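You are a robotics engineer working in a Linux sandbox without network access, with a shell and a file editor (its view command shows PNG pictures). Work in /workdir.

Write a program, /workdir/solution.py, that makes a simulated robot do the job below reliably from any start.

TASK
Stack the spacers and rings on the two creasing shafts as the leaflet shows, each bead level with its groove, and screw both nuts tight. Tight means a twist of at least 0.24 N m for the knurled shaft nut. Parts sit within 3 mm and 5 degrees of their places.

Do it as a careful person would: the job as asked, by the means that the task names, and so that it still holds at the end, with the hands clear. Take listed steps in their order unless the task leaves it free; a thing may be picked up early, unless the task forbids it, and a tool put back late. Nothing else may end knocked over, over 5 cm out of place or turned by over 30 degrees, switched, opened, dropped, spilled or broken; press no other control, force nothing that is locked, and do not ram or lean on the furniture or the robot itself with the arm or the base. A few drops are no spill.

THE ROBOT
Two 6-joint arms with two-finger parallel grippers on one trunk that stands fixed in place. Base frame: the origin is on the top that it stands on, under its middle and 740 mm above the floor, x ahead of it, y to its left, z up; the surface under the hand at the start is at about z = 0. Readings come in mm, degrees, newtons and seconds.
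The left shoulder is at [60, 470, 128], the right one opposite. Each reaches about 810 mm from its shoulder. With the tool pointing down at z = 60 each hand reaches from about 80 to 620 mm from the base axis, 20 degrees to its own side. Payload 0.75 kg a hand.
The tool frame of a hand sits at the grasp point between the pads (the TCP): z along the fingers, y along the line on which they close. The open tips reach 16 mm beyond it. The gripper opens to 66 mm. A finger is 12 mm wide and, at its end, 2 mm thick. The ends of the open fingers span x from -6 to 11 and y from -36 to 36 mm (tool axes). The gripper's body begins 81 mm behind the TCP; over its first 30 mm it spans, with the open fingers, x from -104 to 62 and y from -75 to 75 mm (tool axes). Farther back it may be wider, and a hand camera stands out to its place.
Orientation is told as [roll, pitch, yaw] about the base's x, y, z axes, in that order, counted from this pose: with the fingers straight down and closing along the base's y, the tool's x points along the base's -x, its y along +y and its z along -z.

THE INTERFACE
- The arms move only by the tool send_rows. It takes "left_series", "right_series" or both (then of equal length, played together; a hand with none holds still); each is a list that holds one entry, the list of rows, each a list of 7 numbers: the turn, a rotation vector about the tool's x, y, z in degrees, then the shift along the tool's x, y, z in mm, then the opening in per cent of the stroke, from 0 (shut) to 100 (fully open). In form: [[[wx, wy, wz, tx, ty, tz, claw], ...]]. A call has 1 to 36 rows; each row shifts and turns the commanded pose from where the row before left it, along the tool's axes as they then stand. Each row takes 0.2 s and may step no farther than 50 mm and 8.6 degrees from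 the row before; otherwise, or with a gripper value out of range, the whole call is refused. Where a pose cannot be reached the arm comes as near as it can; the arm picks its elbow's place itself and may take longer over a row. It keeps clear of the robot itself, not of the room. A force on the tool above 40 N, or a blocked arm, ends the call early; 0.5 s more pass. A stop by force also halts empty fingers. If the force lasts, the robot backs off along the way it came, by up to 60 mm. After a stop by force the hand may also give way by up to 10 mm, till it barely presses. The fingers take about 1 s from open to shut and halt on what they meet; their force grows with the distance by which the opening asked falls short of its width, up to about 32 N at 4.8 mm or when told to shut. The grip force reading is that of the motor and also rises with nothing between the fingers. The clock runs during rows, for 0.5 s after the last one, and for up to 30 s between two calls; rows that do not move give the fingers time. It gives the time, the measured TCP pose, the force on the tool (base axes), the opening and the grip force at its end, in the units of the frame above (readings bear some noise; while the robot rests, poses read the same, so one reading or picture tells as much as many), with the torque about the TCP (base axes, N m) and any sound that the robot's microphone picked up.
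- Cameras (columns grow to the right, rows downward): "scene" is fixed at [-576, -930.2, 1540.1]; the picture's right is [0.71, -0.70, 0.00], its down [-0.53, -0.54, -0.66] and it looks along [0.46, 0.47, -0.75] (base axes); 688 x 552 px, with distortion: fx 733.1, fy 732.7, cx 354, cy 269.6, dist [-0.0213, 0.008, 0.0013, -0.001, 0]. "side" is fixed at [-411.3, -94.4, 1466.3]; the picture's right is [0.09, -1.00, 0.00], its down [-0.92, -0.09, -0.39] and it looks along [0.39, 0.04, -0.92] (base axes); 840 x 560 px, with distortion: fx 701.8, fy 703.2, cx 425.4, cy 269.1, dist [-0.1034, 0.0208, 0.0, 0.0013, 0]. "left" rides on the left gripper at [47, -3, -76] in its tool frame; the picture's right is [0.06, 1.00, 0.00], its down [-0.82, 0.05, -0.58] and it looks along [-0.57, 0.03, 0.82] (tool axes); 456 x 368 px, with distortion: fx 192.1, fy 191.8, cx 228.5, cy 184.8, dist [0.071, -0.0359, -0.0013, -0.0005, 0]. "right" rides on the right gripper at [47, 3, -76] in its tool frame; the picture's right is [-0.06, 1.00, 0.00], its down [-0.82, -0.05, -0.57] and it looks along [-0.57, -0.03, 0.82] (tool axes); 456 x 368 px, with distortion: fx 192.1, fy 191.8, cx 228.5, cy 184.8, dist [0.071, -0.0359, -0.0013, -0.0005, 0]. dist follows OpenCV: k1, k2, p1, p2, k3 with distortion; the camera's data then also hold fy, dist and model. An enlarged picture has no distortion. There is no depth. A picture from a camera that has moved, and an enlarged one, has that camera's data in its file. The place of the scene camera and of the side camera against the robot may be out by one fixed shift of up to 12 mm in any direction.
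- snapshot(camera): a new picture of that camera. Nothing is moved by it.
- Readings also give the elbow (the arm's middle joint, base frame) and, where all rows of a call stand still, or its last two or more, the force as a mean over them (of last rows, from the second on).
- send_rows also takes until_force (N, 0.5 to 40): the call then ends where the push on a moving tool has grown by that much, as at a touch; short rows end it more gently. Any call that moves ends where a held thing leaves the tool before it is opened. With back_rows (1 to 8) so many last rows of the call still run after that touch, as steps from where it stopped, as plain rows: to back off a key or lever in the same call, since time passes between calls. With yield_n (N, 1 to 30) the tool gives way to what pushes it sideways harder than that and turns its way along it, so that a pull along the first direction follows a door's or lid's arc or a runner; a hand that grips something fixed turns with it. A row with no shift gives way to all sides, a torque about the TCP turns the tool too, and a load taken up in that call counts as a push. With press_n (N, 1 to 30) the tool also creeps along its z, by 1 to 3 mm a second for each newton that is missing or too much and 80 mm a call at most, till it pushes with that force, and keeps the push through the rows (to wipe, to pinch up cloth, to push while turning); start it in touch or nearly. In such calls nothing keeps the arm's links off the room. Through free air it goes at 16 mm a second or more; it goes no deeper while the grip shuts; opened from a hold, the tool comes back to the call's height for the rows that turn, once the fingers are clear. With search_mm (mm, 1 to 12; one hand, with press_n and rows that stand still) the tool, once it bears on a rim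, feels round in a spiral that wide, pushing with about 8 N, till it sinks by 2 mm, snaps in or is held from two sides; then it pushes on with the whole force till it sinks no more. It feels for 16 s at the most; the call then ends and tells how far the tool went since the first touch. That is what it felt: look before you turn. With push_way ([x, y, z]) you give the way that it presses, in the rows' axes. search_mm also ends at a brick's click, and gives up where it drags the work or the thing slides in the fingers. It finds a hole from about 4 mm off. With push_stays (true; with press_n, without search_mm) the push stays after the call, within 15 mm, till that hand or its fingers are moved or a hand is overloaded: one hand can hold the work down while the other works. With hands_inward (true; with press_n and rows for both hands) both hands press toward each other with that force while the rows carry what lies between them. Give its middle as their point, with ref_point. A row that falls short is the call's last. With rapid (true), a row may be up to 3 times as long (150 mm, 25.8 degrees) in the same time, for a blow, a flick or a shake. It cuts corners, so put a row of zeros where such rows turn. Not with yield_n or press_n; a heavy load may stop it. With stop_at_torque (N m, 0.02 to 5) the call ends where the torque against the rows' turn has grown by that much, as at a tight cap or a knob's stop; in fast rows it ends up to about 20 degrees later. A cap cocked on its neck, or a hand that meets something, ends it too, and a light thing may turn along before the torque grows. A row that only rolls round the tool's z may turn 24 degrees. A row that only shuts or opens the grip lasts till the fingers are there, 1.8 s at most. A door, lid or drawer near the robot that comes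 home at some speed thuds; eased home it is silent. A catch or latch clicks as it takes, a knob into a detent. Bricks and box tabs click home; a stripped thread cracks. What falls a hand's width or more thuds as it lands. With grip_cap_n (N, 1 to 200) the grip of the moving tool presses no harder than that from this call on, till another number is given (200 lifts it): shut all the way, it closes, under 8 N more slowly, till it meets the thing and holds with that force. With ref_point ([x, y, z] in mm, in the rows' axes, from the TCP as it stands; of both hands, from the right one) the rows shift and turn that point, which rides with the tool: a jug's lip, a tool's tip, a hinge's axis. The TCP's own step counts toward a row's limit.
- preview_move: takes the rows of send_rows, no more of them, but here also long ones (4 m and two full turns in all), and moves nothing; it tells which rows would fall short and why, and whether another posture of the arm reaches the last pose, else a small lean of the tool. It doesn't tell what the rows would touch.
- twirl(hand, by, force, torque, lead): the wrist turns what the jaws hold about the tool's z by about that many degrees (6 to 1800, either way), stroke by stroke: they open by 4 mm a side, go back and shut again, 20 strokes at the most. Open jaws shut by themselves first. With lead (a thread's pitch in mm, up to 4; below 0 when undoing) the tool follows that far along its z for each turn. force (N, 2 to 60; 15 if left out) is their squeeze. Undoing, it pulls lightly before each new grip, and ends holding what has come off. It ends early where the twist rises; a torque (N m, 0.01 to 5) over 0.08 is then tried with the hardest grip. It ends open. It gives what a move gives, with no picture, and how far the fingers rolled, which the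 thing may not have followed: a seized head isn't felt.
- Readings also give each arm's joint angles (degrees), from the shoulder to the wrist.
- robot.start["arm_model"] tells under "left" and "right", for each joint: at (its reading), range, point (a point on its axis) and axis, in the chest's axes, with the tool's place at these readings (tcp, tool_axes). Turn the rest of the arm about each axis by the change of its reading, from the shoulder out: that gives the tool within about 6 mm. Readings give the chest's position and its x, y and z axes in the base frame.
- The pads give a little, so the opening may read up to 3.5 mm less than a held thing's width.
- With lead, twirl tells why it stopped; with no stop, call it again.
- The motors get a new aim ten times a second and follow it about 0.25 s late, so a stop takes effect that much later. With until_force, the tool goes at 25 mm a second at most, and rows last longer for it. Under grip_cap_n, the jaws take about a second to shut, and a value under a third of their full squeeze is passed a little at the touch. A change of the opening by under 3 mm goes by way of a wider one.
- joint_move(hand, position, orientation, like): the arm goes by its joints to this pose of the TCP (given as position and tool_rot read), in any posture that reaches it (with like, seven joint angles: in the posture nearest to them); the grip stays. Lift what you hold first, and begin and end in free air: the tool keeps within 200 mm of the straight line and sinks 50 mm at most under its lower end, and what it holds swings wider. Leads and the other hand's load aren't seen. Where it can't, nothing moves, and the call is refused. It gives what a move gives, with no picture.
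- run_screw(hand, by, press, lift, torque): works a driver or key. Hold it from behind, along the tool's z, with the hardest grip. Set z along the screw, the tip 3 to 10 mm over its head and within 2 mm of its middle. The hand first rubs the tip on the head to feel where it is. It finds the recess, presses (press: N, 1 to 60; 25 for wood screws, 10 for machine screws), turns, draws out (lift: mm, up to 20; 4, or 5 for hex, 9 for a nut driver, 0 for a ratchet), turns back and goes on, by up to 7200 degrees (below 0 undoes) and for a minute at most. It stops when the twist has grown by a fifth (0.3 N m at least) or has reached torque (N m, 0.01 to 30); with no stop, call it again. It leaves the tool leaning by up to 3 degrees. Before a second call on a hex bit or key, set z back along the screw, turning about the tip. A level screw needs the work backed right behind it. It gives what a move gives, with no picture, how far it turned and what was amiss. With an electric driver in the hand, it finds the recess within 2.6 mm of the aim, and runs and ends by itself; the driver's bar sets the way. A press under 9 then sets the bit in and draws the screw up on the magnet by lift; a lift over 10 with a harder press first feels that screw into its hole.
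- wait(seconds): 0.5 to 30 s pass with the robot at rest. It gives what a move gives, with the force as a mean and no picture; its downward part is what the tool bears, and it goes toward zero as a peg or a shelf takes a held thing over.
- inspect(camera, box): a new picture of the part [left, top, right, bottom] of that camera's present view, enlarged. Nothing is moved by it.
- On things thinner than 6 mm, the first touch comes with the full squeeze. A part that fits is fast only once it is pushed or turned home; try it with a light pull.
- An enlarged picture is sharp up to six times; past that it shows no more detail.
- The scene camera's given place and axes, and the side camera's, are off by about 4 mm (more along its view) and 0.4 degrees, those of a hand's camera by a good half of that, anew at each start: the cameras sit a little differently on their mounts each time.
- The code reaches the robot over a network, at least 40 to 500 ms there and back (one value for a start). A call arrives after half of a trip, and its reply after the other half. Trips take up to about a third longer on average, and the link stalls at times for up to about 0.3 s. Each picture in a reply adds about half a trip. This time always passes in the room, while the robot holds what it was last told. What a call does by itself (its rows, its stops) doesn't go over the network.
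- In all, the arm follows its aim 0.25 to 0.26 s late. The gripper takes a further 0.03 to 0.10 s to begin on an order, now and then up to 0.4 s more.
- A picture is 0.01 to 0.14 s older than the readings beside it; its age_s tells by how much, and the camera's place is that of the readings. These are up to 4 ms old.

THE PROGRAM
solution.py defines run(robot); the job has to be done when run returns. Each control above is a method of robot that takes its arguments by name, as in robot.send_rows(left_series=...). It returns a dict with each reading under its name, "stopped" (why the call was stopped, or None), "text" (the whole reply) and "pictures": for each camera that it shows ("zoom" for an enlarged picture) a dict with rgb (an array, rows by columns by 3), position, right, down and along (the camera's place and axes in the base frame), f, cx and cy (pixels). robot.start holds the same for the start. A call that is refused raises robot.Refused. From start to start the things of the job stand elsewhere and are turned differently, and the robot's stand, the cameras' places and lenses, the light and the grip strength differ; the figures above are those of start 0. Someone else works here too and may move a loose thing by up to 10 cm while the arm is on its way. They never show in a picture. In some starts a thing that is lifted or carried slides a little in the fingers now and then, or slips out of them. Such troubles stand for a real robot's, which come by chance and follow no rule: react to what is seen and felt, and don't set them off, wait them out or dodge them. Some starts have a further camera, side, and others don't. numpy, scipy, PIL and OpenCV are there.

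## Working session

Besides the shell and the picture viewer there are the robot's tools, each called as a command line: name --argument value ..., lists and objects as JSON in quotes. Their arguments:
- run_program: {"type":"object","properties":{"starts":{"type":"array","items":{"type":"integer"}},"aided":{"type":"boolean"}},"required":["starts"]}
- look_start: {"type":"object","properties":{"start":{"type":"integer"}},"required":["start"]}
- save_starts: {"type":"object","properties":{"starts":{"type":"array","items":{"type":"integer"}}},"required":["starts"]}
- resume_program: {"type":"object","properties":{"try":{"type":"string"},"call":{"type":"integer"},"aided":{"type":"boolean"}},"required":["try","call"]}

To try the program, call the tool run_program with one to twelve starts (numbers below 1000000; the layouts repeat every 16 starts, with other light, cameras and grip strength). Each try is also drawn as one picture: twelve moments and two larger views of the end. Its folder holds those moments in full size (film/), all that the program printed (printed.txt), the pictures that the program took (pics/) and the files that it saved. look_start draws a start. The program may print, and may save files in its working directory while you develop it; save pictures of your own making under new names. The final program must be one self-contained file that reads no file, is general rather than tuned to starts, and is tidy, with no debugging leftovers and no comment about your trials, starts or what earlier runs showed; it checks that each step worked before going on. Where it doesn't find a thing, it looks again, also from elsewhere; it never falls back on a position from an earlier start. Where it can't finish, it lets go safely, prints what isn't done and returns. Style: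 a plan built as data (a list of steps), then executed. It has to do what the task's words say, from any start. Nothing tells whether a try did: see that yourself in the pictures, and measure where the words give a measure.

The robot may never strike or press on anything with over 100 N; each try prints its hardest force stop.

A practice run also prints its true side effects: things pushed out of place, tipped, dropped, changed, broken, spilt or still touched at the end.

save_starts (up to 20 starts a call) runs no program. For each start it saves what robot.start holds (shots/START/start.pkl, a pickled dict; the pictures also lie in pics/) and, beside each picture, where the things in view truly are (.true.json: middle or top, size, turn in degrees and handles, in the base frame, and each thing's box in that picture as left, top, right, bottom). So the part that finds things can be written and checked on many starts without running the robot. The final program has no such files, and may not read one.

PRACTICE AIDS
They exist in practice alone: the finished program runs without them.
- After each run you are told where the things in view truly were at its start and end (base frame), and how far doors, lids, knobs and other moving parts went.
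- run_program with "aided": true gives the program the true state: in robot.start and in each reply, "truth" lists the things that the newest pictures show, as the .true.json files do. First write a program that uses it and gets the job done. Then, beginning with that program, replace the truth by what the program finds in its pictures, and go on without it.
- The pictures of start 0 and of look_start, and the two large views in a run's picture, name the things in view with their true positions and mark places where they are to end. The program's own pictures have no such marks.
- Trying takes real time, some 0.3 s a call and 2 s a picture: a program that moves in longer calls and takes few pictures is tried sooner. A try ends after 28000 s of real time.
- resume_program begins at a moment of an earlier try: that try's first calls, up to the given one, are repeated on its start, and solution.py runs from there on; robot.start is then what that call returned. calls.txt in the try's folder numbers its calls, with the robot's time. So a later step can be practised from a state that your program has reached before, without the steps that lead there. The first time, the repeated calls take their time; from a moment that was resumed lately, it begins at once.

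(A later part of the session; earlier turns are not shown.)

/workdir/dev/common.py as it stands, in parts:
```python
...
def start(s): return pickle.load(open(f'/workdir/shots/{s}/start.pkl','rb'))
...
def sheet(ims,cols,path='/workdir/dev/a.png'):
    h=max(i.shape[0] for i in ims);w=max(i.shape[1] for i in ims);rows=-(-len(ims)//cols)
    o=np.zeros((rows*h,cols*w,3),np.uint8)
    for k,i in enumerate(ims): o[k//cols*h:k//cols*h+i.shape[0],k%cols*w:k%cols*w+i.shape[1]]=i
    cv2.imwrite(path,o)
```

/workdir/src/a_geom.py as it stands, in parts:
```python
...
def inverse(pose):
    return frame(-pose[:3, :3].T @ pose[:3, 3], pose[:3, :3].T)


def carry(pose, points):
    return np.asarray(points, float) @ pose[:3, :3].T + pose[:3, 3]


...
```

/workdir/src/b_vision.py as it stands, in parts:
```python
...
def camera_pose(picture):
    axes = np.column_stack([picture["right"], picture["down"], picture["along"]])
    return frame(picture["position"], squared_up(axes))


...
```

```bash
cd /workdir; cat src/e_room.py
```

```text
# ---------------------------------------------------------------- what stands where, and how to reach it

def box_points(*spans):
    sides = [np.linspace(low, high, int((high - low) / 13) + 2) for low, high in spans]
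    points = np.stack(np.meshgrid(*sides), -1).reshape(-1, 3)
    return points[np.any((points == points.min(0)) | (points == points.max(0)), 1)]


HAND_BODY = np.vstack([box_points((-18, 25), (-76, 76), (-100, -78)),      # rail
                       box_points((38, 63), (-11, 11), (-97, -74)),        # camera
                       box_points((-42, 18), (-21, 21), (-136, -90)),      # motor
                       box_points((-112, -42), (-23, 23), (-138, -97)),    # bracket
                       box_points((-31, 31), (-31, 31), (-232, -140))])    # wrist
FINGER_TIP = np.array([3.7, 0.0, 15.25])
MAST = np.array([[0.0, 0.0, 100.0], [-160.0, 0.0, 565.0]])
CRUISE = TIP + 24   # nothing of the hand or its load is lower than this on the way across


def finger_points(width):
    points = []
    for z in (15.5, 8, 0, -10, -20, -32, -44, -56, -68):
        back, front, thick = (np.interp(-z, (-15.5, 45, 56), span)
                              for span in ((-2, -21, -24), (9.5, 29, 31), (3, 27, 27)))
        points += [(x, k * (width / 2 + y), z) for x in np.linspace(back, front, 2 + int((front - back) / 13))
                   for y in (0, thick) for k in (1, -1)]
    return np.array(points)


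def grip_on(name, lean):
    """The hand's pose, in the frame of a part's foot, when it holds the part with this forward lean."""
    height = KINDS[name].height
    tips = max(3.0, height - 20.0)
    depth = (height - tips) / 2
    level = tips + depth * np.cos(np.radians(lean)) + 5 * abs(np.sin(np.radians(lean)))
    return frame(level * UP, turn([0, -lean, 0]) @ DOWNWARD) @ frame(depth * UP - FINGER_TIP)


def opening_for(name):
    return min(STROKE, 2 * KINDS[name].radius + 16)


def spot(place, heading=0.0):
    return frame(place, turn([0, 0, heading]))


def raised(pose, by):
    return frame(by * UP) @ pose


def outside(excess):
    """Signed distance from a solid, given by how far a point exceeds it along each of its axes."""
    return np.linalg.norm(np.maximum(excess, 0), axis=-1) + np.minimum(excess.max(-1), 0)


class Room:
    """The fixture, the leaflet, the robot's own standing parts and the loose parts, as last seen."""

    def __init__(self, arms):
        self.arms = arms
        self.fixture, self.leaflet = None, None
        self.stacks = {shaft: [] for shaft in SHAFTS}
        self.parts = []

    def on_shaft(self, shaft, level):
        return carry(self.fixture, (*SHAFTS[shaft], level))

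    def stack_top(self, shaft):
        return COLLAR_TOP + sum(KINDS[name].height for name in self.stacks[shaft])

    def robot_posts(self):
        """Upright cylinders (x, y, radius, top) that stand for the mast's foot and the arms' bases."""
        x, y, _ = np.mean([arm.shift for arm in self.arms], 0)
        posts = [(x, y, 49, 48), (x, y, 33, 105)]
        for arm in self.arms:
            x, y, _ = arm.chain.shoulder + arm.shift
            posts += [(x, y, 104, 12), (x, y, 76, 82), (x, y, 58, 160), (x - 145, y, 75, 75)]
        return posts

    def gaps(self, points, without=None, through=None):
        """Each point's distance from all that stands on the bench, but for one part and one shaft's stack."""
        posts = self.robot_posts()
        posts += [(*part.place[:2], part.reach, part.top) for part in self.parts if part is not without]
        for shaft in SHAFTS:
            x, y, _ = self.on_shaft(shaft, 0)
            posts += [(x, y, 6, TIP), (x, y, 10, SHOULDER), (x, y, 19, COLLAR_TOP)]
            if shaft != through:
                posts.append((x, y, 26.5 if len(self.stacks[shaft]) > 1 else 19, self.stack_top(shaft)))
        posts = np.array(posts, np.float32)
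        each = points[..., None, :].astype(np.float32)
        wide = np.hypot(each[..., 0] - posts[:, 0], each[..., 1] - posts[:, 1]) - posts[:, 2]
        high = each[..., 2] - posts[:, 3]
        gaps = [(np.hypot(np.maximum(wide, 0), np.maximum(high, 0)) + np.minimum(np.maximum(wide, high), 0)).min(-1)]
        local = np.abs(carry(inverse(self.fixture), points))
        gaps += [outside(local - PLATE), outside(local - BLOCK)]
        pole = MAST[1] - MAST[0]
        off = points - MAST[0] - (*posts[0, :2], 0)
        gaps.append(np.linalg.norm(off - np.clip(off @ pole / (pole @ pole), 0, 1)[..., None] * pole, axis=-1) - 18)
        if self.leaflet is not None:
            x, y, z = np.moveaxis(carry(inverse(self.leaflet), points), -1, 0)
            gaps.append(outside(np.stack([0.5 * z - 0.866 * x, np.abs(y) - 210, 0.5 * x + 0.866 * z - 300], -1)) - 6)
        return np.min(gaps, 0)

    def hand_gaps(self, poses, width, **but):
        """The hand's least distance from anything, for each of the poses."""
        points = np.vstack([HAND_BODY, finger_points(width)])
        placed = np.array([carry(pose, points) for pose in poses])
        return np.minimum(self.gaps(placed, **but).min(1), placed[:, :len(HAND_BODY), 2].min(1))

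    def body_gaps(self, poses):
        """The same for the hand without its fingers."""
        return self.gaps(np.array([carry(pose, HAND_BODY) for pose in poses])).min(1)

    def is_free_bench(self, place):
        """Whether a loose part could lie at the place."""
        x, y, _ = np.abs(carry(inverse(self.fixture), place))
        return (x > PLATE[0] + 8 or y > PLATE[1] + 8) and all(
            np.hypot(place[0] - x, place[1] - y) > radius + 6 for x, y, radius, _ in self.robot_posts())

    def path_gap(self, arm, path, width, **but):
        """The least distance of hand and forearm from anything, along a path of joint angles."""
        forearm = []
        for q in path:
            points = arm.chain.links(q + arm.offsets)[1] + arm.shift
            forearm += list(np.linspace(points[4], points[2], 9))
        return min(self.hand_gaps([arm.pose_at(q) for q in path], width, **but).min(),
                   self.gaps(np.array(forearm)).min() - 38)

    def conceal(self, view):
        """Leave out of a view the things that are known to be no loose parts."""
        for x, y, radius, top in self.robot_posts():
            view.hide(drum((x, y, 0), radius - 3, top), 0)
        if self.leaflet is not None:
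            view.hide(carry(self.leaflet, BOARD), 0)
        for shaft in SHAFTS:
            view.hide(drum(self.on_shaft(shaft, 25), 22, self.stack_top(shaft) - 25), 0)
            view.hide(drum(self.on_shaft(shaft, 25), 9, TIP - 25), 0)


def drum(foot, radius, height):
    a = np.arange(16) * np.pi / 8
    ring = np.c_[np.cos(a), np.sin(a), 0 * a] * radius + foot
    return np.vstack([ring, ring + height * UP])


DOWNWARD_POSE = frame(axes=DOWNWARD)
DETOURS = np.array([(0, -12, 0, 0, 12, 0), (0, -25, 15, 0, 10, 0), (0, -35, 30, 0, 5, 0)], float)
LEANS = (0, 12, -12, 24, -24, 34)
YAWS = np.arange(-150, 151, 15)


def approaches(room, arm, name, lean, place, lift, easy_yaw, **but):
    """Ways (cost, heading) for the hand to come down with this lean on a part at the place, cheapest first."""
    headings = arm.heading_to(place) + YAWS
    poses = np.array([spot(place, heading) @ grip_on(name, lean) for heading in headings])
    wrists = poses[:, :3, 3] - WRIST * poses[:, :3, 2] - arm.chain.shoulder
    stretch = np.maximum(np.linalg.norm(wrists, axis=1), np.linalg.norm(wrists + lift * UP, axis=1))
    within = np.flatnonzero(stretch < 584)
    if not len(within):
        return []
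    gaps = room.hand_gaps(poses[within], opening_for(name), **but)
    costs = (np.maximum(20 - gaps, 0) ** 2 / 40 + np.maximum(stretch[within] - 540, 0) ** 2 / 400
             + (YAWS[within] / easy_yaw) ** 2)
    return sorted((cost, heading) for cost, gap, heading in zip(costs, gaps, headings[within]) if gap > 2.5)


def descent_is_free(room, arm, name, pose, lift, **but):
    path = [arm.posture_for(raised(pose, height)) for height in np.linspace(0, lift, 4)]
    return all(q is not None for q in path) and room.path_gap(arm, path, opening_for(name), **but) > 2.5


def best_approach(room, arm, name, lean, place, easy_yaw, **but):
    """The cheapest (cost, heading) that the arm can truly follow down from cruising height, or None."""
    lift = CRUISE - place[2]
    for cost, heading in approaches(room, arm, name, lean, place, lift, easy_yaw, **but)[:8]:
        if descent_is_free(room, arm, name, spot(place, heading) @ grip_on(name, lean), lift, **but):
            return cost, heading
    return None


class Transfer:
    """Which arm takes a part, with what lean, and the hand's headings at the bench and at the goal."""

    def __init__(self, cost, arm, lean, pick_heading, put_heading):
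        self.cost, self.arm, self.lean = cost, arm, lean
        self.pick_heading, self.put_heading = pick_heading, put_heading


def plan_transfer(room, part, goal, arms, leans=LEANS, through=None):
    best = None
    for lean in leans:
        for arm in arms:
            cost = (lean / 20) ** 2
            if best is not None and cost >= best.cost:
                continue
            put = best_approach(room, arm, part.name, lean, goal, 40, without=part, through=through)
            pick = put and best_approach(room, arm, part.name, lean, part.place * (1, 1, 0), 110, without=part)
            if pick and (best is None or cost + pick[0] + put[0] < best.cost):
                best = Transfer(cost + pick[0] + put[0], arm, lean, pick[1], put[1])
    return best
```

```bash
cd /workdir; cat src/f_job.py; cat exp/dbg.py exp/e4.py
```

```text
# ---------------------------------------------------------------- looking about

BENCH_MIDDLE, BENCH_HALF = np.array([180.0, 0.0]), np.array([290.0, 470.0])


class Overlook:
    """A fixed camera, set right by where it shows the fixture."""

    def __init__(self, robot, name):
        self.robot, self.name = robot, name
        self.lens, self.pose = Lens(robot.start["pictures"][name]), camera_pose(robot.start["pictures"][name])
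        self.anchor = np.eye(4)

    def look(self, points):
        box = self.lens.box(carry(inverse(self.anchor @ self.pose), points))
        picture = self.robot.inspect(camera=self.name, box=box)["pictures"]["zoom"]
        return View(picture, self.anchor @ camera_pose(picture))


def patch(middle, half, top=45.0):
    return np.array([(middle[0] + i * half[0], middle[1] + j * half[1], z)
                     for i in (-1, 1) for j in (-1, 1) for z in (0, top)])


class Worker:
    """Moves the arms about the room and keeps the picture of the room up to date."""

    def __init__(self, robot):
        self.robot = robot
        self.arms = [Arm(robot, name) for name in ("left", "right")]
        self.cameras = [Overlook(robot, name) for name in robot.start["pictures"] if name not in ("left", "right")]
        self.room = Room(self.arms)

    def rest_pose(self, arm):
        return spot(arm.chain.shoulder + (220, 0, 190)) @ DOWNWARD_POSE

    def rise(self, arm):
        low = carry(arm.pose, FINGER_TIP)[2]
        if arm.load:
            low = min(low, (arm.pose @ arm.held)[2, 3])
        if low < CRUISE - 7:
            self.checked(arm.slide(raised(arm.pose, CRUISE + 3 - low), 25))

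    def checked(self, reply):
        if reply["stopped"]:
            raise Trouble("the arm was stopped on its way")

    def cross(self, arm, pose):
        """Go up to cruising height and over to a pose up there, with the other arm out of the way."""
        for other in self.arms:
            if other is not arm:
                self.park(other)
        self.swing_over(arm, pose)

    def swing_over(self, arm, pose):
        goal = arm.posture_for(pose)
        if goal is None:
            raise Trouble("the pose is out of reach")
        self.rise(arm)
        middle = (arm.q + goal) / 2
        routes = [[goal]] + [[middle + bend, goal] for bend in DETOURS]
        gaps = []
        for route in routes:
            path = np.vstack([np.linspace(a, b, 9)[1:] for a, b in zip([arm.q] + route, route)])
            gaps.append(self.room.path_gap(arm, path[:-1], STROKE))
            if gaps[-1] > 15:
                break
        for q in routes[int(np.argmax(gaps))]:
            self.checked(arm.swing_to(q))

    def park(self, arm):
        if np.linalg.norm(arm.pose[:3, 3] - self.rest_pose(arm)[:3, 3]) > 40:
            self.swing_over(arm, self.rest_pose(arm))

    def vantage(self, arm, place, short=60.0, yaw=0.0, lean=0.0, above=20.0):
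        """A pose at cruising height from which the hand's camera has the place in view."""
        out = (place - arm.chain.shoulder) * (1, 1, 0)
        reach = np.clip(np.linalg.norm(out) - short, 170, 470 + 3 * lean)
        where = arm.chain.shoulder * (1, 1, 0) + reach * unit(out) + (CRUISE + above) * UP
        return spot(where, arm.heading_to(place) + yaw) @ frame(axes=turn([0, -lean, 0]) @ DOWNWARD)

    def find_standing_things(self):
        """Find the fixture and the leaflet, and set the fixed cameras right by the fixture."""
        seen = []
        for camera in self.cameras:
            view = camera.look(patch((260, 0), (280, 330), 150))
            fit = find_fixture(view)
            if fit and fit.score > 0.4:
                near = camera.look(carry(fit.pose, patch((0, 0), (50, 130), TIP)))
                fit = best_fit(near, fixture_shape({}), fit.pose, (0.4, 0.4, 3, 10, 10, 6), 6)
                seen.append((fit.score, camera, fit.pose, find_leaflet(view)))
        seen = sorted((entry for entry in seen if entry[0] > 0.4), key=lambda entry: -entry[0])
        if not seen:
            raise Trouble("the fixture is not in sight")
        pose = seen[0][2]
        self.room.fixture = spot(pose[:3, 3] * (1, 1, 0), np.degrees(np.arctan2(pose[1, 0], pose[0, 0])))
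        best = 0.3
        for _, camera, pose, leaflet in seen:
            camera.anchor = self.room.fixture @ inverse(pose)
            if leaflet and leaflet.score > best:
                best, self.room.leaflet = leaflet.score, camera.anchor @ leaflet.pose

    def sight_fixture(self, arm):
        """Look at the fixture from the hand and correct the arm by it; gives the view, or None."""
        fixture, shape = self.room.fixture, fixture_shape(self.room.stacks)
        view = arm.look(carry(fixture, patch((0, 0), (45, 128), TIP + 6)))
        if arm.load:
            view.hide(carry(arm.pose @ arm.held, drum((0, 0, -1), KINDS[arm.load].radius + 1, KINDS[arm.load].height + 2)))
        hand = carry(inverse(fixture), view.place)
        if arm.sightings:
            doubt, slack, variants = spread_about(hand, 1.5, 4), (30 if len(arm.sightings) < 4 else 7), ()
        else:
            doubt, slack = spread_about(hand, 6, 20), 65
            variants = [frame(view.place + lift * UP) @ spot((0, 0, 0), spin) @ frame(-view.place) @ fixture
                        for spin in np.arange(-14, 15, 3.5) for lift in (-12, 2, 16)]
        fit = best_fit(view, shape, fixture, doubt, slack, variants)
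        if fit.score < 0.42 or fit.count < 60:
            return None
        fit = fit_shape([view], shape, fit.pose, spread_about(hand, 5, 20), None, (2, 2))
        noise = np.linalg.inv(fit.sureness + 1e-3 * np.eye(6)) + spread_about(hand, 0.2, 0.5)
        seen = inverse(arm.pose) @ fit.pose
        arm.learn((arm.q.copy(), inverse(fixture), seen, np.linalg.cholesky(np.linalg.inv(noise)).T))
        tip = (*SHAFTS[min(SHAFTS, key=lambda shaft: np.linalg.norm(SHAFTS[shaft] - hand[:2]))], TIP)
        arm.touchup = frame(carry(fixture, tip) - carry(arm.pose @ seen, tip))
        view.pose = fixture @ inverse(fit.pose) @ view.pose
        return view

    def calibrate(self, arm):
        """Learn how the arm and its camera truly stand, from a few looks at the fixture."""
        mounted = arm.find_mount()
        middle = self.room.fixture[:3, 3]
        for short, yaw, lean, above in ((75, 0, 0, 50), (60, 25, 0, 40), (55, 60, 0, 30), (55, -20, 0, 30),
                                        (55, -60, 0, 30), (130, 0, 20, 25), (50, 0, 20, 25), (90, 0, 0, 20)):
            self.cross(arm, self.vantage(arm, middle, short, yaw, lean, above))
            mounted = mounted or arm.find_mount()
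            self.sight_fixture(arm)
        if not mounted or len(arm.sightings) < 4:
            raise Trouble(f"the {arm.name} hand's camera does not show the fixture well")

    def parts_in(self, view, middle, half, doubt):
        self.room.conceal(view)
        return [part for part in find_parts(view, middle, half, doubt)
                if self.room.is_free_bench(part.place)]

    def survey(self):
        """Find all loose parts anew in the fixed cameras' pictures."""
        for arm in self.arms:
            self.park(arm)
        found = []
        half = BENCH_HALF / (1, 3)
        for camera in self.cameras:
            for share in (-2, 0, 2):
                middle = BENCH_MIDDLE + share * half * (0, 1)
                found += self.parts_in(camera.look(patch(middle, half + 20)), middle, half, (0.4, 0.4, 0.1, 9, 9, 2))
        self.room.parts = apart(found)

    def look_over(self, arm, place):
        """Look down from the hand on the bench round the place, and bring the parts there up to date."""
        self.cross(arm, self.vantage(arm, place))
        view = arm.look(patch(place, (125, 125)))
        found = self.parts_in(view, place[:2], (130, 130), (0.7, 0.7, 0.1, 9, 9, 2))
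        unseen = [part for part in self.room.parts
                  if np.abs(part.place - place).max() > 130 or not view.shows(view.project(drum(part.place, 20, part.top))).all()]
        for part in found:
            part.score += 1
        self.room.parts = apart(found + unseen)


def apart(parts):
    """The surest of the parts, leaving out those that would overlap a surer one."""
    kept = []
    for part in sorted(parts, key=lambda part: -part.score):
        if all(np.linalg.norm((part.place - other.place)[:2]) > part.kind.face + other.kind.face - 4 for other in kept):
            kept.append(part)
    return kept


# ---------------------------------------------------------------- handling the parts

class Fitter(Worker):
    """Carries out the steps of the plan."""

    def examine(self, arm, part):
        """Measure the part's place from close by."""
        view = arm.look(drum(part.place, part.kind.radius + 14, part.kind.height))
        fit = best_fit(view, part.kind.shape, frame(part.place), (0.6, 0.6, 0.1, 10, 10, 2.5), 12)
        if fit.score < 0.5:
            raise Trouble(f"the {part.name} is not where it was")
        part.pose = frame(fit.pose[:3, 3])

    def check_load(self, arm):
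        """Measure how the part sits between the fingers."""
        kind = KINDS[arm.load]
        if arm.width < 2 * kind.face - 6:
            raise Trouble(f"the {arm.load} is not in the fingers")
        expected = arm.pose @ arm.held
        view = arm.look(carry(expected, drum((0, 0, -4), kind.radius + 6, kind.height + 8)))
        middle = frame(kind.height / 2 * UP)
        variants = [expected @ middle @ nudge([0, tilt, 0, 0, 0, 0]) @ inverse(middle) for tilt in (-20, -10, 10, 20)]
        fit = best_fit(view, kind.shape, expected, (1.0, 8, 0.1, 5, 1.0, 5), 9, variants)
        if fit.score < 0.45:
            raise Trouble(f"the {arm.load} does not sit well in the fingers")
        arm.held = inverse(arm.pose) @ fit.pose

    def pick(self, part, transfer):
        arm, grip = transfer.arm, grip_on(part.name, transfer.lean)
        tips = carry(grip, FINGER_TIP)[2]

        def over(level):
            return raised(spot(part.place, transfer.pick_heading) @ grip, level - tips)

        arm.touchup, arm.opening = np.eye(4), opening_for(part.name)
        self.cross(arm, over(CRUISE))
        for level in (64, part.kind.height + 7):
            self.checked(arm.slide(over(level), 25))
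            self.examine(arm, part)
        arm.settle(over(part.kind.height + 5), 1.2)
        self.checked(arm.slide(over(tips + 3), 8))
        arm.settle(over(tips), 0.9, 3)
        arm.held = inverse(arm.pose) @ spot(part.place, transfer.pick_heading)
        arm.held[1, 3] = 0
        arm.set_opening(0)
        arm.load = part.name
        self.room.parts.remove(part)
        self.checked(arm.slide(raised(arm.pose, 50), 15))
        self.check_load(arm)

    def carrying(self, arm, place, heading):
        """The hand's pose that sets the foot of its load upright at the place."""
        return spot(place, heading) @ inverse(arm.held)

    def foot_level(self, arm):
        return (arm.pose @ arm.held)[2, 3]

    def bring_over(self, arm, shaft, heading):
        """Look at load and tip side by side, then bring the load to just above the tip."""
        aside = turn([0, 0, heading]) @ (KINDS[arm.load].radius + 3, 0, 0)
        self.cross(arm, self.carrying(arm, self.room.on_shaft(shaft, CRUISE) + aside, heading))
        self.check_load(arm)
        if not self.sight_fixture(arm):
            raise Trouble("the fixture is not in sight")
        self.checked(arm.slide(self.carrying(arm, self.room.on_shaft(shaft, TIP + 16), heading), 10))
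        self.check_load(arm)
        arm.settle(self.carrying(arm, self.room.on_shaft(shaft, TIP + 6), heading), 1.3, 4)

    def lower(self, arm, level, pose=None):
        """Lower the load's foot to the level, toward a pose or else straight down; tells whether it got there."""
        for _ in range(3):
            self.checked(arm.slide(raised(arm.pose, level - self.foot_level(arm)) if pose is None else pose, 6))
            if self.foot_level(arm) < level + 2.5:
                return True
        return False

    def thread_on(self, arm, shaft, heading):
        """Lower the load along the shaft as far as the hand can go; tells whether it went on."""
        def at(level):
            return self.carrying(arm, self.room.on_shaft(shaft, level), heading)

        rest = self.room.stack_top(shaft)
        levels = np.arange(SHOULDER - 10, rest, -2.0)
        free = self.room.body_gaps([at(level) for level in levels]) > 5
        lowest = rest + 1 if free.all() else levels[max(np.argmin(free) - 1, 0)]
        if not all(self.lower(arm, level, at(level)) for level in (TIP - 7, SHOULDER + 4)):
            return False
        arm.settle(at(SHOULDER + 3), 1.0, 2)
        if not self.lower(arm, SHOULDER - 9, at(SHOULDER - 9)):
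            return False
        for level in [*np.arange(SHOULDER - 27, lowest + 5, -20), lowest]:
            if not self.lower(arm, level):
                break
        return True

    def release(self, arm):
        arm.set_opening(2 * KINDS[arm.load].radius + 14)
        arm.load = None
        self.rise(arm)

    def fetch(self, name, goal, arms, leans, through):
        options = [(plan_transfer(self.room, part, goal, arms, leans, through), part)
                   for part in self.room.parts if part.name == name]
        transfer, part = min((o for o in options if o[0]), key=lambda o: o[0].cost)
        self.look_over(transfer.arm, part.place)
        part = min((p for p in self.room.parts if p.name == name), key=lambda p: np.linalg.norm(p.place - part.place))
        transfer = plan_transfer(self.room, part, goal, arms, leans, through)
        self.pick(part, transfer)
        return transfer

    def level_of(self, arm, name, shaft):
        """How high the foot of such a part sits on the shaft, seen from the side; None if there is none."""
        kind, rest = KINDS[name], self.room.stack_top(shaft)
        foot = self.room.on_shaft(shaft, rest)
        self.cross(arm, self.vantage(arm, foot, 110))
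        self.sight_fixture(arm)
        view = arm.look(drum(foot - 10 * UP, kind.radius + 12, kind.height + 25))
        shape = Shape()
        kind.add_to(shape, (0, 0), 0, 48)
        shape.tube((0, 0), 0, SHOULDER - rest, 9.7)
        shape.tube((0, 0), 0, TIP - rest, 5.8)
        fit = best_fit(view, shape, frame(foot), (0.3, 0.3, 0.1, 0.8, 0.8, 4), 3)
        return fit.pose[2, 3] if fit.score > 0.45 else None

    def stack(self, name, shaft):
        goal = self.room.on_shaft(shaft, max(self.room.stack_top(shaft), 110))
        transfer = self.fetch(name, goal, self.arms, LEANS, shaft)
        arm = transfer.arm
        for _ in range(3):
            self.bring_over(arm, shaft, transfer.put_heading)
            if self.thread_on(arm, shaft, transfer.put_heading):
                break
        else:
            raise Trouble(f"the {name} does not go onto the shaft")
        self.release(arm)
        self.level_of(arm, name, shaft)
        self.room.stacks[shaft].append(name)

    def recover(self):
        for arm in self.arms:
            arm.load = None
            arm.set_opening(STROKE)
        self.survey()


import pickle,os,sys,traceback
np.set_printoptions(precision=1,suppress=True,linewidth=200)
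LOG=[];TXT=open('trace.txt','w');T0=time.time()
def say(*a): print(f'{time.time()-T0:5.0f}',*a,file=TXT,flush=True)
_bf=best_fit
def best_fit(view,shape,expected,doubt,slack,variants=()):
    f=_bf(view,shape,expected,doubt,slack,variants);who=sys._getframe(1).f_code.co_name
    say(f'  #{len(LOG)}',who,round(f.score,2),f.count,step_of(inverse(expected)@f.pose))
    name=[n for n,k in KINDS.items() if k.shape is shape]
    LOG.append(dict(who=who,jpg=cv2.imencode('.png',view.rgb)[1],f=view.f,centre=view.centre,pose=view.pose.copy(),hidden=np.packbits(view.hidden),name=name[0] if name else sys._getframe(1).f_locals['name'] if who=='level_of' else {k:list(v) for k,v in JOB.room.stacks.items()},expected=expected,fit=f.pose,score=f.score,fixture=JOB.room.fixture,truth=JOB.robot.truth))
    return f
_fp=find_parts
def find_parts(view,middle,half,doubt):
    P=_fp(view,middle,half,doubt)
    say(f'  #{len(LOG)} parts',[(p.name[:3],round(float(p.score),2),*p.place[:2].round().astype(int).tolist()) for p in P])
    LOG.append(dict(who='parts',jpg=cv2.imencode('.png',view.rgb)[1],f=view.f,centre=view.centre,pose=view.pose.copy(),hidden=np.packbits(view.hidden),middle=middle,half=half,doubt=doubt,found=[(p.name,p.pose,p.score) for p in P],fixture=JOB.room.fixture,truth=JOB.robot.truth))
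    return P
_sl=Arm.slide
def slide(self,pose,pace=20.,**k):
    q=self.q.copy();r=_sl(self,pose,pace,**k)
    say('    slide',sys._getframe(1).f_code.co_name,'z',round(pose[2,3],1),'err',self.pose[:3,3]-pose[:3,3],turn_of(pose[:3,:3].T@self.pose[:3,:3]),'F',self.force,'w',self.width,r['stopped'] or '')
    return r
Arm.slide=slide
def wrap(cls,name):
    f=getattr(cls,name)
    def g(self,*a,**k):
        say(name,*[x.name if hasattr(x,'name') else (x.arm.name,x.lean,round(x.pick_heading),round(x.put_heading)) if isinstance(x,Transfer) else x for x in a]);return f(self,*a,**k)
    setattr(cls,name,g)
for n in('stack','pick','look_over','bring_over','release','calibrate','survey'): wrap(Fitter,n)
def dump():
    pickle.dump(LOG,open('log.pkl','wb'))
def save_state(J,path):
    pickle.dump(dict(arms=[{k:v for k,v in vars(a).items() if k not in('robot','chain','lens')} for a in J.arms],fixture=J.room.fixture,leaflet=J.room.leaflet,stacks=J.room.stacks,anchors=[c.anchor for c in J.cameras],start=J.robot.start,parts=[(p.name,p.pose,p.score) for p in J.room.parts]),open(path,'wb'))

class Spy:
    def __init__(s,r): s.r=r;s.start=r.start;s.Refused=r.Refused;s.truth=None
    def __getattr__(s,n):
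        f=getattr(s.r,n)
        def g(**k):
            x=f(**k)
            if x.get('truth'): s.truth=x['truth']
            t=x.get('text','').lower()
            for w in('sound','hear','thud','click','crack','short','left the'):
                if w in t: say('    TEXT',n,t[max(0,t.find(w)-80):t.find(w)+160].replace('\n',' | '));break
            return x
        return g

def load_state(J,path):
    S=pickle.load(open(path,'rb'))
    for a,d in zip(J.arms,S['arms']):
        for k in('offsets','shift','remount','sightings','mount','sag','load','held','opening','aim','touchup'): setattr(a,k,d[k])
    J.room.fixture,J.room.leaflet,J.room.stacks=S['fixture'],S['leaflet'],S['stacks']
    for c,x in zip(J.cameras,S['anchors']): c.anchor=x
    J.room.parts=[Part(*p) for p in S['parts']]
STEPS=[("blue spacer","bead"),("red spacer","groove"),("brass bead ring","bead"),("black groove ring","groove"),("silver spacer","bead"),("purple spacer","groove"),("brass bead ring","bead"),("black groove ring","groove"),("orange spacer","bead"),("green spacer","groove")]
def run(robot):
    global JOB
    J=JOB=Fitter(Spy(robot))
    try:
        for a in J.arms: a.swing_to(a.posture_for(J.rest_pose(a)))
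        J.find_standing_things();say(step_of(J.room.fixture),step_of(J.room.leaflet))
        for a in J.arms: J.calibrate(a);say(a.offsets,a.shift,step_of(a.remount))
        J.survey()
        for n,s in STEPS:
            for i in range(3):
                try: J.stack(n,s);break
                except Trouble as t: print(t);say('TROUBLE',t);J.recover()
        for a in J.arms: J.park(a)
        save_state(J,'state.pkl')
    except Exception: print(traceback.format_exc()[-200:])
    dump()
```

```bash
cd /workdir; ls runs; ls runs/011_start0 runs/011_start0/film | head -60; grep -n -i "TEXT\|TROUBLE" runs/011_start0/trace.txt | head -30; cat dev/common.py dev/show.py
```

```text
002_start3
004_start3
005_start3
006_start3
007_start3
008_start3
009_start3
010_start3
011_start0
011_start3
runs/011_start0:
calls.txt
film
film.png
log.pkl
pics
printed.txt
solution.py
state.pkl
trace.txt

runs/011_start0/film:
00_0s.png
01_28s.png
02_53s.png
03_93s.png
04_119s.png
05_149s.png
06_194s.png
07_249s.png
08_309s.png
09_426s.png
10_525s.png
11_638s.png
109:  164 TROUBLE the arm was stopped on its way
119:  198 TROUBLE the arm was stopped on its way
129:  233 TROUBLE the arm was stopped on its way
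150:  276     TEXT send_rows  arm so far: 97 n | stops so far: 3 | stopped in row 6 (right hand): the held thing left the tool; the commanded pose is now the measured one
152:  276 TROUBLE the arm was stopped on its way
267:  407 TROUBLE the arm was stopped on its way
277:  434 TROUBLE the arm was stopped on its way
287:  458 TROUBLE the arm was stopped on its way
330:  508 TROUBLE the arm was stopped on its way
340:  529 TROUBLE the arm was stopped on its way
350:  549 TROUBLE the arm was stopped on its way
import sys,pickle,json,glob,os
for f in sorted(glob.glob('/workdir/src/[a-y]_*.py')): exec(compile(open(f).read(),f,'exec'))
np.set_printoptions(precision=2,suppress=True,linewidth=200)
STARTS=list(range(32))+[1003,2004,3005,4007]
def start(s): return pickle.load(open(f'/workdir/shots/{s}/start.pkl','rb'))
def truth(s):
    T={}
    for f in glob.glob(f'/workdir/shots/{s}/pics/*.true.json'):
        for t in json.load(open(f))['things']: T[(t['name'],tuple(t['centre']))]=t
    return list(T.values())
def undist(p,k=1.5):
    K=np.array([[p['f'],0,p['cx']],[0,p['fy'],p['cy']],[0,0,1]]);h,w=p['rgb'].shape[:2]
    N=np.array([[p['f']*k,0,p['cx']*k],[0,p['f']*k,p['cy']*k],[0,0,1]])
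    m=cv2.initUndistortRectifyMap(K,p['dist'],None,N,(int(w*k),int(h*k)),cv2.CV_32FC1)
    return dict(p,rgb=cv2.remap(p['rgb'],*m,cv2.INTER_CUBIC),f=p['f']*k,cx=p['cx']*k,cy=p['cy']*k)
def draw(view,shape,pose,im=None,col=(0,255,0),k=1):
    if im is None: im=cv2.resize(view.rgb[:,:,::-1],None,fx=k,fy=k,interpolation=cv2.INTER_CUBIC)
    _,px,n,w=edges_in(view,shape,pose)
    for p in px: cv2.circle(im,tuple(((p+.5)*k*8-4).round().astype(int)),8,col,-1,shift=3)
    return im
def sheet(ims,cols,path='/workdir/dev/a.png'):
    h=max(i.shape[0] for i in ims);w=max(i.shape[1] for i in ims);rows=-(-len(ims)//cols)
    o=np.zeros((rows*h,cols*w,3),np.uint8)
    for k,i in enumerate(ims): o[k//cols*h:k//cols*h+i.shape[0],k%cols*w:k%cols*w+i.shape[1]]=i
    cv2.imwrite(path,o)
from common import *
def load(run): return pickle.load(open(glob.glob(f'/workdir/runs/{int(run):03d}_*')[0]+'/log.pkl','rb'))
def view_of(e):
    rgb=cv2.imdecode(e['jpg'],1);v=View(dict(rgb=rgb,f=e['f'],cx=e['centre'][0],cy=e['centre'][1]),e['pose'].copy())
    v.hidden=np.unpackbits(e['hidden'])[:rgb.shape[0]*rgb.shape[1]].reshape(rgb.shape[:2]).copy();return v
def shape_of(e): return KINDS[e['name']].shape if isinstance(e['name'],str) else fixture_shape(e['name'])
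def render(e,i,plain=False):
    v=view_of(e);k=456/v.size[0] if v.size[0]>460 else 1
    k*=1.3
    im=cv2.resize(v.rgb[:,:,::-1],None,fx=k,fy=k,interpolation=cv2.INTER_CUBIC)
    if not plain:
        cs,_=cv2.findContours(cv2.resize(v.hidden,im.shape[1::-1]),cv2.RETR_LIST,cv2.CHAIN_APPROX_SIMPLE);cv2.drawContours(im,cs,-1,(0,0,255),1)
        if e['who']=='parts':
            for n,P,s in e['found']:
                draw(v,KINDS[n].shape,P,im,k=k);cv2.putText(im,f'{n[:3]}{s%1:.2f}',tuple((v.project(P[:3,3])*k).astype(int)),0,.45,(255,255,0))
        else: draw(v,shape_of(e),e['fit'],im,k=k)
    cv2.putText(im,f"{i} {e['who']} {e.get('score',0):.2f}",(5,18),0,.6,(0,255,255),2);return im
if __name__=='__main__':
    L=load(sys.argv[1]);ids=[int(x) for x in sys.argv[2].split(',')]
    sheet([render(L[i],i,len(sys.argv)>3) for i in ids],3)
```

View /workdir/start0/pics/000_side.png

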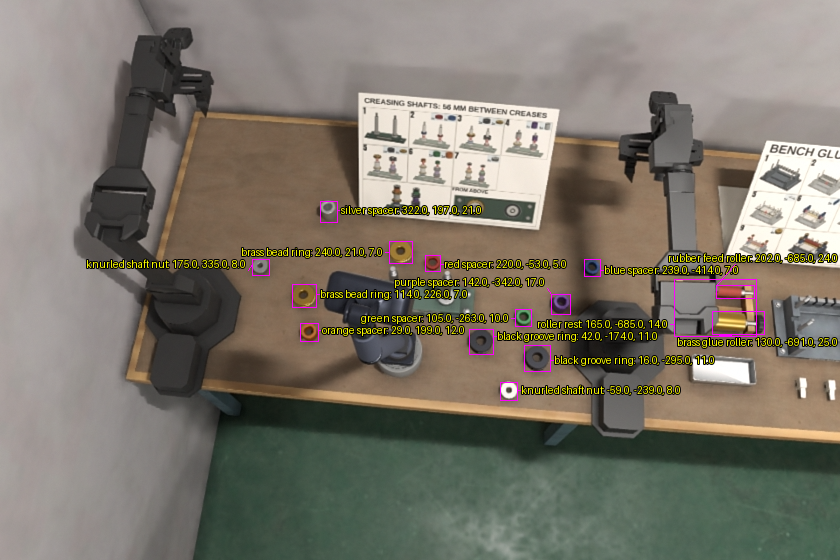

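View /workdir/start0/pics/000_scene.png

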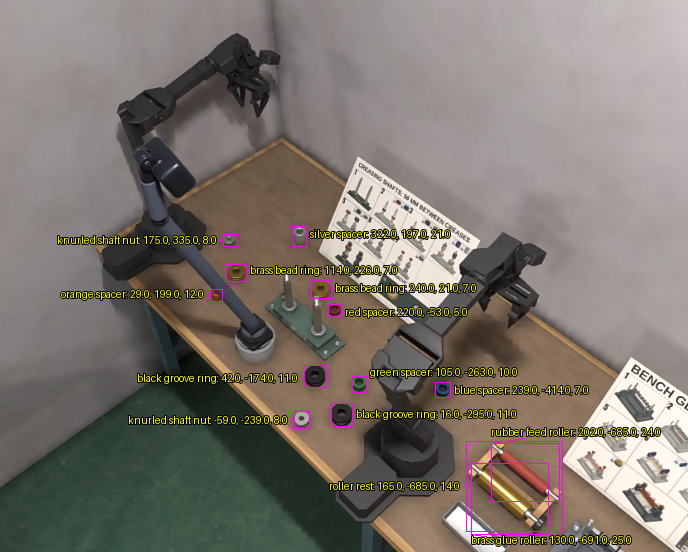

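```bash
cd /workdir; head -5 runs/011_start0/calls.txt | cut -c1-300; grep -n -i "stop" runs/011_start0/calls.txt | head -5 | cut -c1-400; sed -n 100,112p runs/011_start0/trace.txt | cut -c1-250; cat > dev/wall.py <<'E'
from common import *
def ray(p,px):
    K=np.array([[p['f'],0,p['cx']],[0,p['fy'],p['cy']],[0,0,1]])
    u=cv2.undistortPoints(np.array([[px]],float),K,np.array(p['dist']))[0,0]
    P=camera_pose(p);return P[:3,3],P[:3,:3]@np.r_[u,1]
def lev(p,px,z):
    o,r=ray(p,px);return o+r*(z-o[2])/r[2]
S=start(0);p=S['pictures']['side']
print('bench corners',lev(p,(198,113),0),lev(p,(126,379),0))
print('wall floor',lev(p,(218,418),-740),lev(p,(192,558),-740))
p=S['pictures']['scene']
print('bench corners',lev(p,(283,138),0),lev(p,(96,251),0))
print('wall floor',lev(p,(160,368),-740),lev(p,(0,487),-740))
print(S['arm_model']['left'])
E
cd dev; python3 wall.py
```

```text
1 2.6 s send_rows
2 4.0 s send_rows
3 4.0 s inspect
4 7.4 s inspect
5 9.3 s inspect
  155     slide lower z 138.6 err [-0.1  0.1 -0.3] [-0.2  0.1  0. ] F [-0.5  0.8  4.6] w 32.9 
  156     slide lower z 118.6 err [0.  0.3 0.6] [ 0. -0.  0.] F [-0.1  1.5  4.5] w 32.9 
  157     slide lower z 97.6 err [-0.2 -0.1  1.5] [ 0.1 -0.3  0.1] F [-0.2  2.5  4.5] w 32.9 
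  157 release right
  158     slide rise z 210.9 err [-0.4 -1.8 -5.2] [0.2 0.6 0.2] F [ 0.   0.7 -6.1] w 48.0 
  160   #40 sight_fixture 0.73 335 [ 0.2  0.   0.  -0.7 -0.6  0.8]
  161   #41 level_of 0.92 85 [ 0.  -0.   0.  -0.5 -0.1  1.6]
  161 stack brass bead ring bead
  161 look_over left [112.6 235.2  -0. ]
  164 TROUBLE the arm was stopped on its way
  165 survey
  170   #42 parts [('knu', 0.98, -62, -229), ('bla', 0.95, 40, -164), ('bla', 0.94, 13, -286)]
  174   #43 parts [('bra', 0.95, 238, 31), ('bla', 0.94, 40, -164)]
bench corners [575.87 581.02   0.  ] [-116.59  587.28    0.  ]
wall floor [ -59.75  600.41 -740.  ] [-483.12  599.18 -740.  ]
bench corners [595.78 601.79   0.  ] [-115.93  591.18    0.  ]
wall floor [ -38.55  642.7  -740.  ] [-683.1  623.2 -740. ]
{'at': [0.05, -2.87, 0.0, 82.4, -0.13, 101.2, -0.35], 'range': [[-175.0, 175.0], [-104.0, 70.0], [0.0, 0.0], [2.0, 178.0], [-175.0, 175.0], [-105.0, 126.0], [-175.0, 175.0]], 'point': [[60.0, 470.0, -48.0], [60.0, 470.0, 0.0], [60.0, 470.0, 0.0], [104.4, 470.0, 302.6], [301.1, 469.8, 339.0], [399.4, 469.7, 357.2], [398.1, 469.9, 252.5]], 'axis': [[0.0, 0.0, -1.0], [0.0009, 1.0, 0.0], [0.0, 0.0, 0.0], [0.0009, 1.0, 0.0], [-0.9833, 0.0009, -0.1818], [0.0004, 1.0, 0.0023], [0.0127, -0.0023, 0.9999]], 'slides': [False, False, False, False, False, False, False], 'tcp': [397.0, 470.2, 157.5], 'tool_axes': [[-0.9999, 0.0058, 0.0119], [0.0058, 1.0, 0.0022], [-0.0119, 0.0023, -0.9999]]}
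```

```bash
cd /workdir/dev; cat > sheet1.py <<'E'
from common import *
ims=[]
for s in range(16):
    S=start(s);p=S['pictures']['scene'];im=p['rgb'][:,:,::-1].copy()
    K=np.array([[p['f'],0,p['cx']],[0,p['fy'],p['cy']],[0,0,1]]);P=inverse(camera_pose(p))
    def pr(X): return cv2.projectPoints(carry(P,X),np.zeros(3),np.zeros(3),K,np.array(p['dist']))[0][:,0]
    for y in (600,-600):
        cv2.polylines(im,[pr(np.c_[np.linspace(-120,600,20),np.full(20,y),np.zeros(20)]).astype(np.int32)],False,(0,255,255),1)
    cv2.polylines(im,[pr(np.c_[np.full(20,600),np.linspace(-600,600,20),np.zeros(20)]).astype(np.int32)],False,(0,255,255),1)
    cv2.putText(im,str(s),(10,40),0,1.4,(0,255,255),2)
    ims.append(cv2.resize(im,(480,384),interpolation=cv2.INTER_AREA))
sheet(ims,4)
E
python3 sheet1.py
```

```text
(no output)
```

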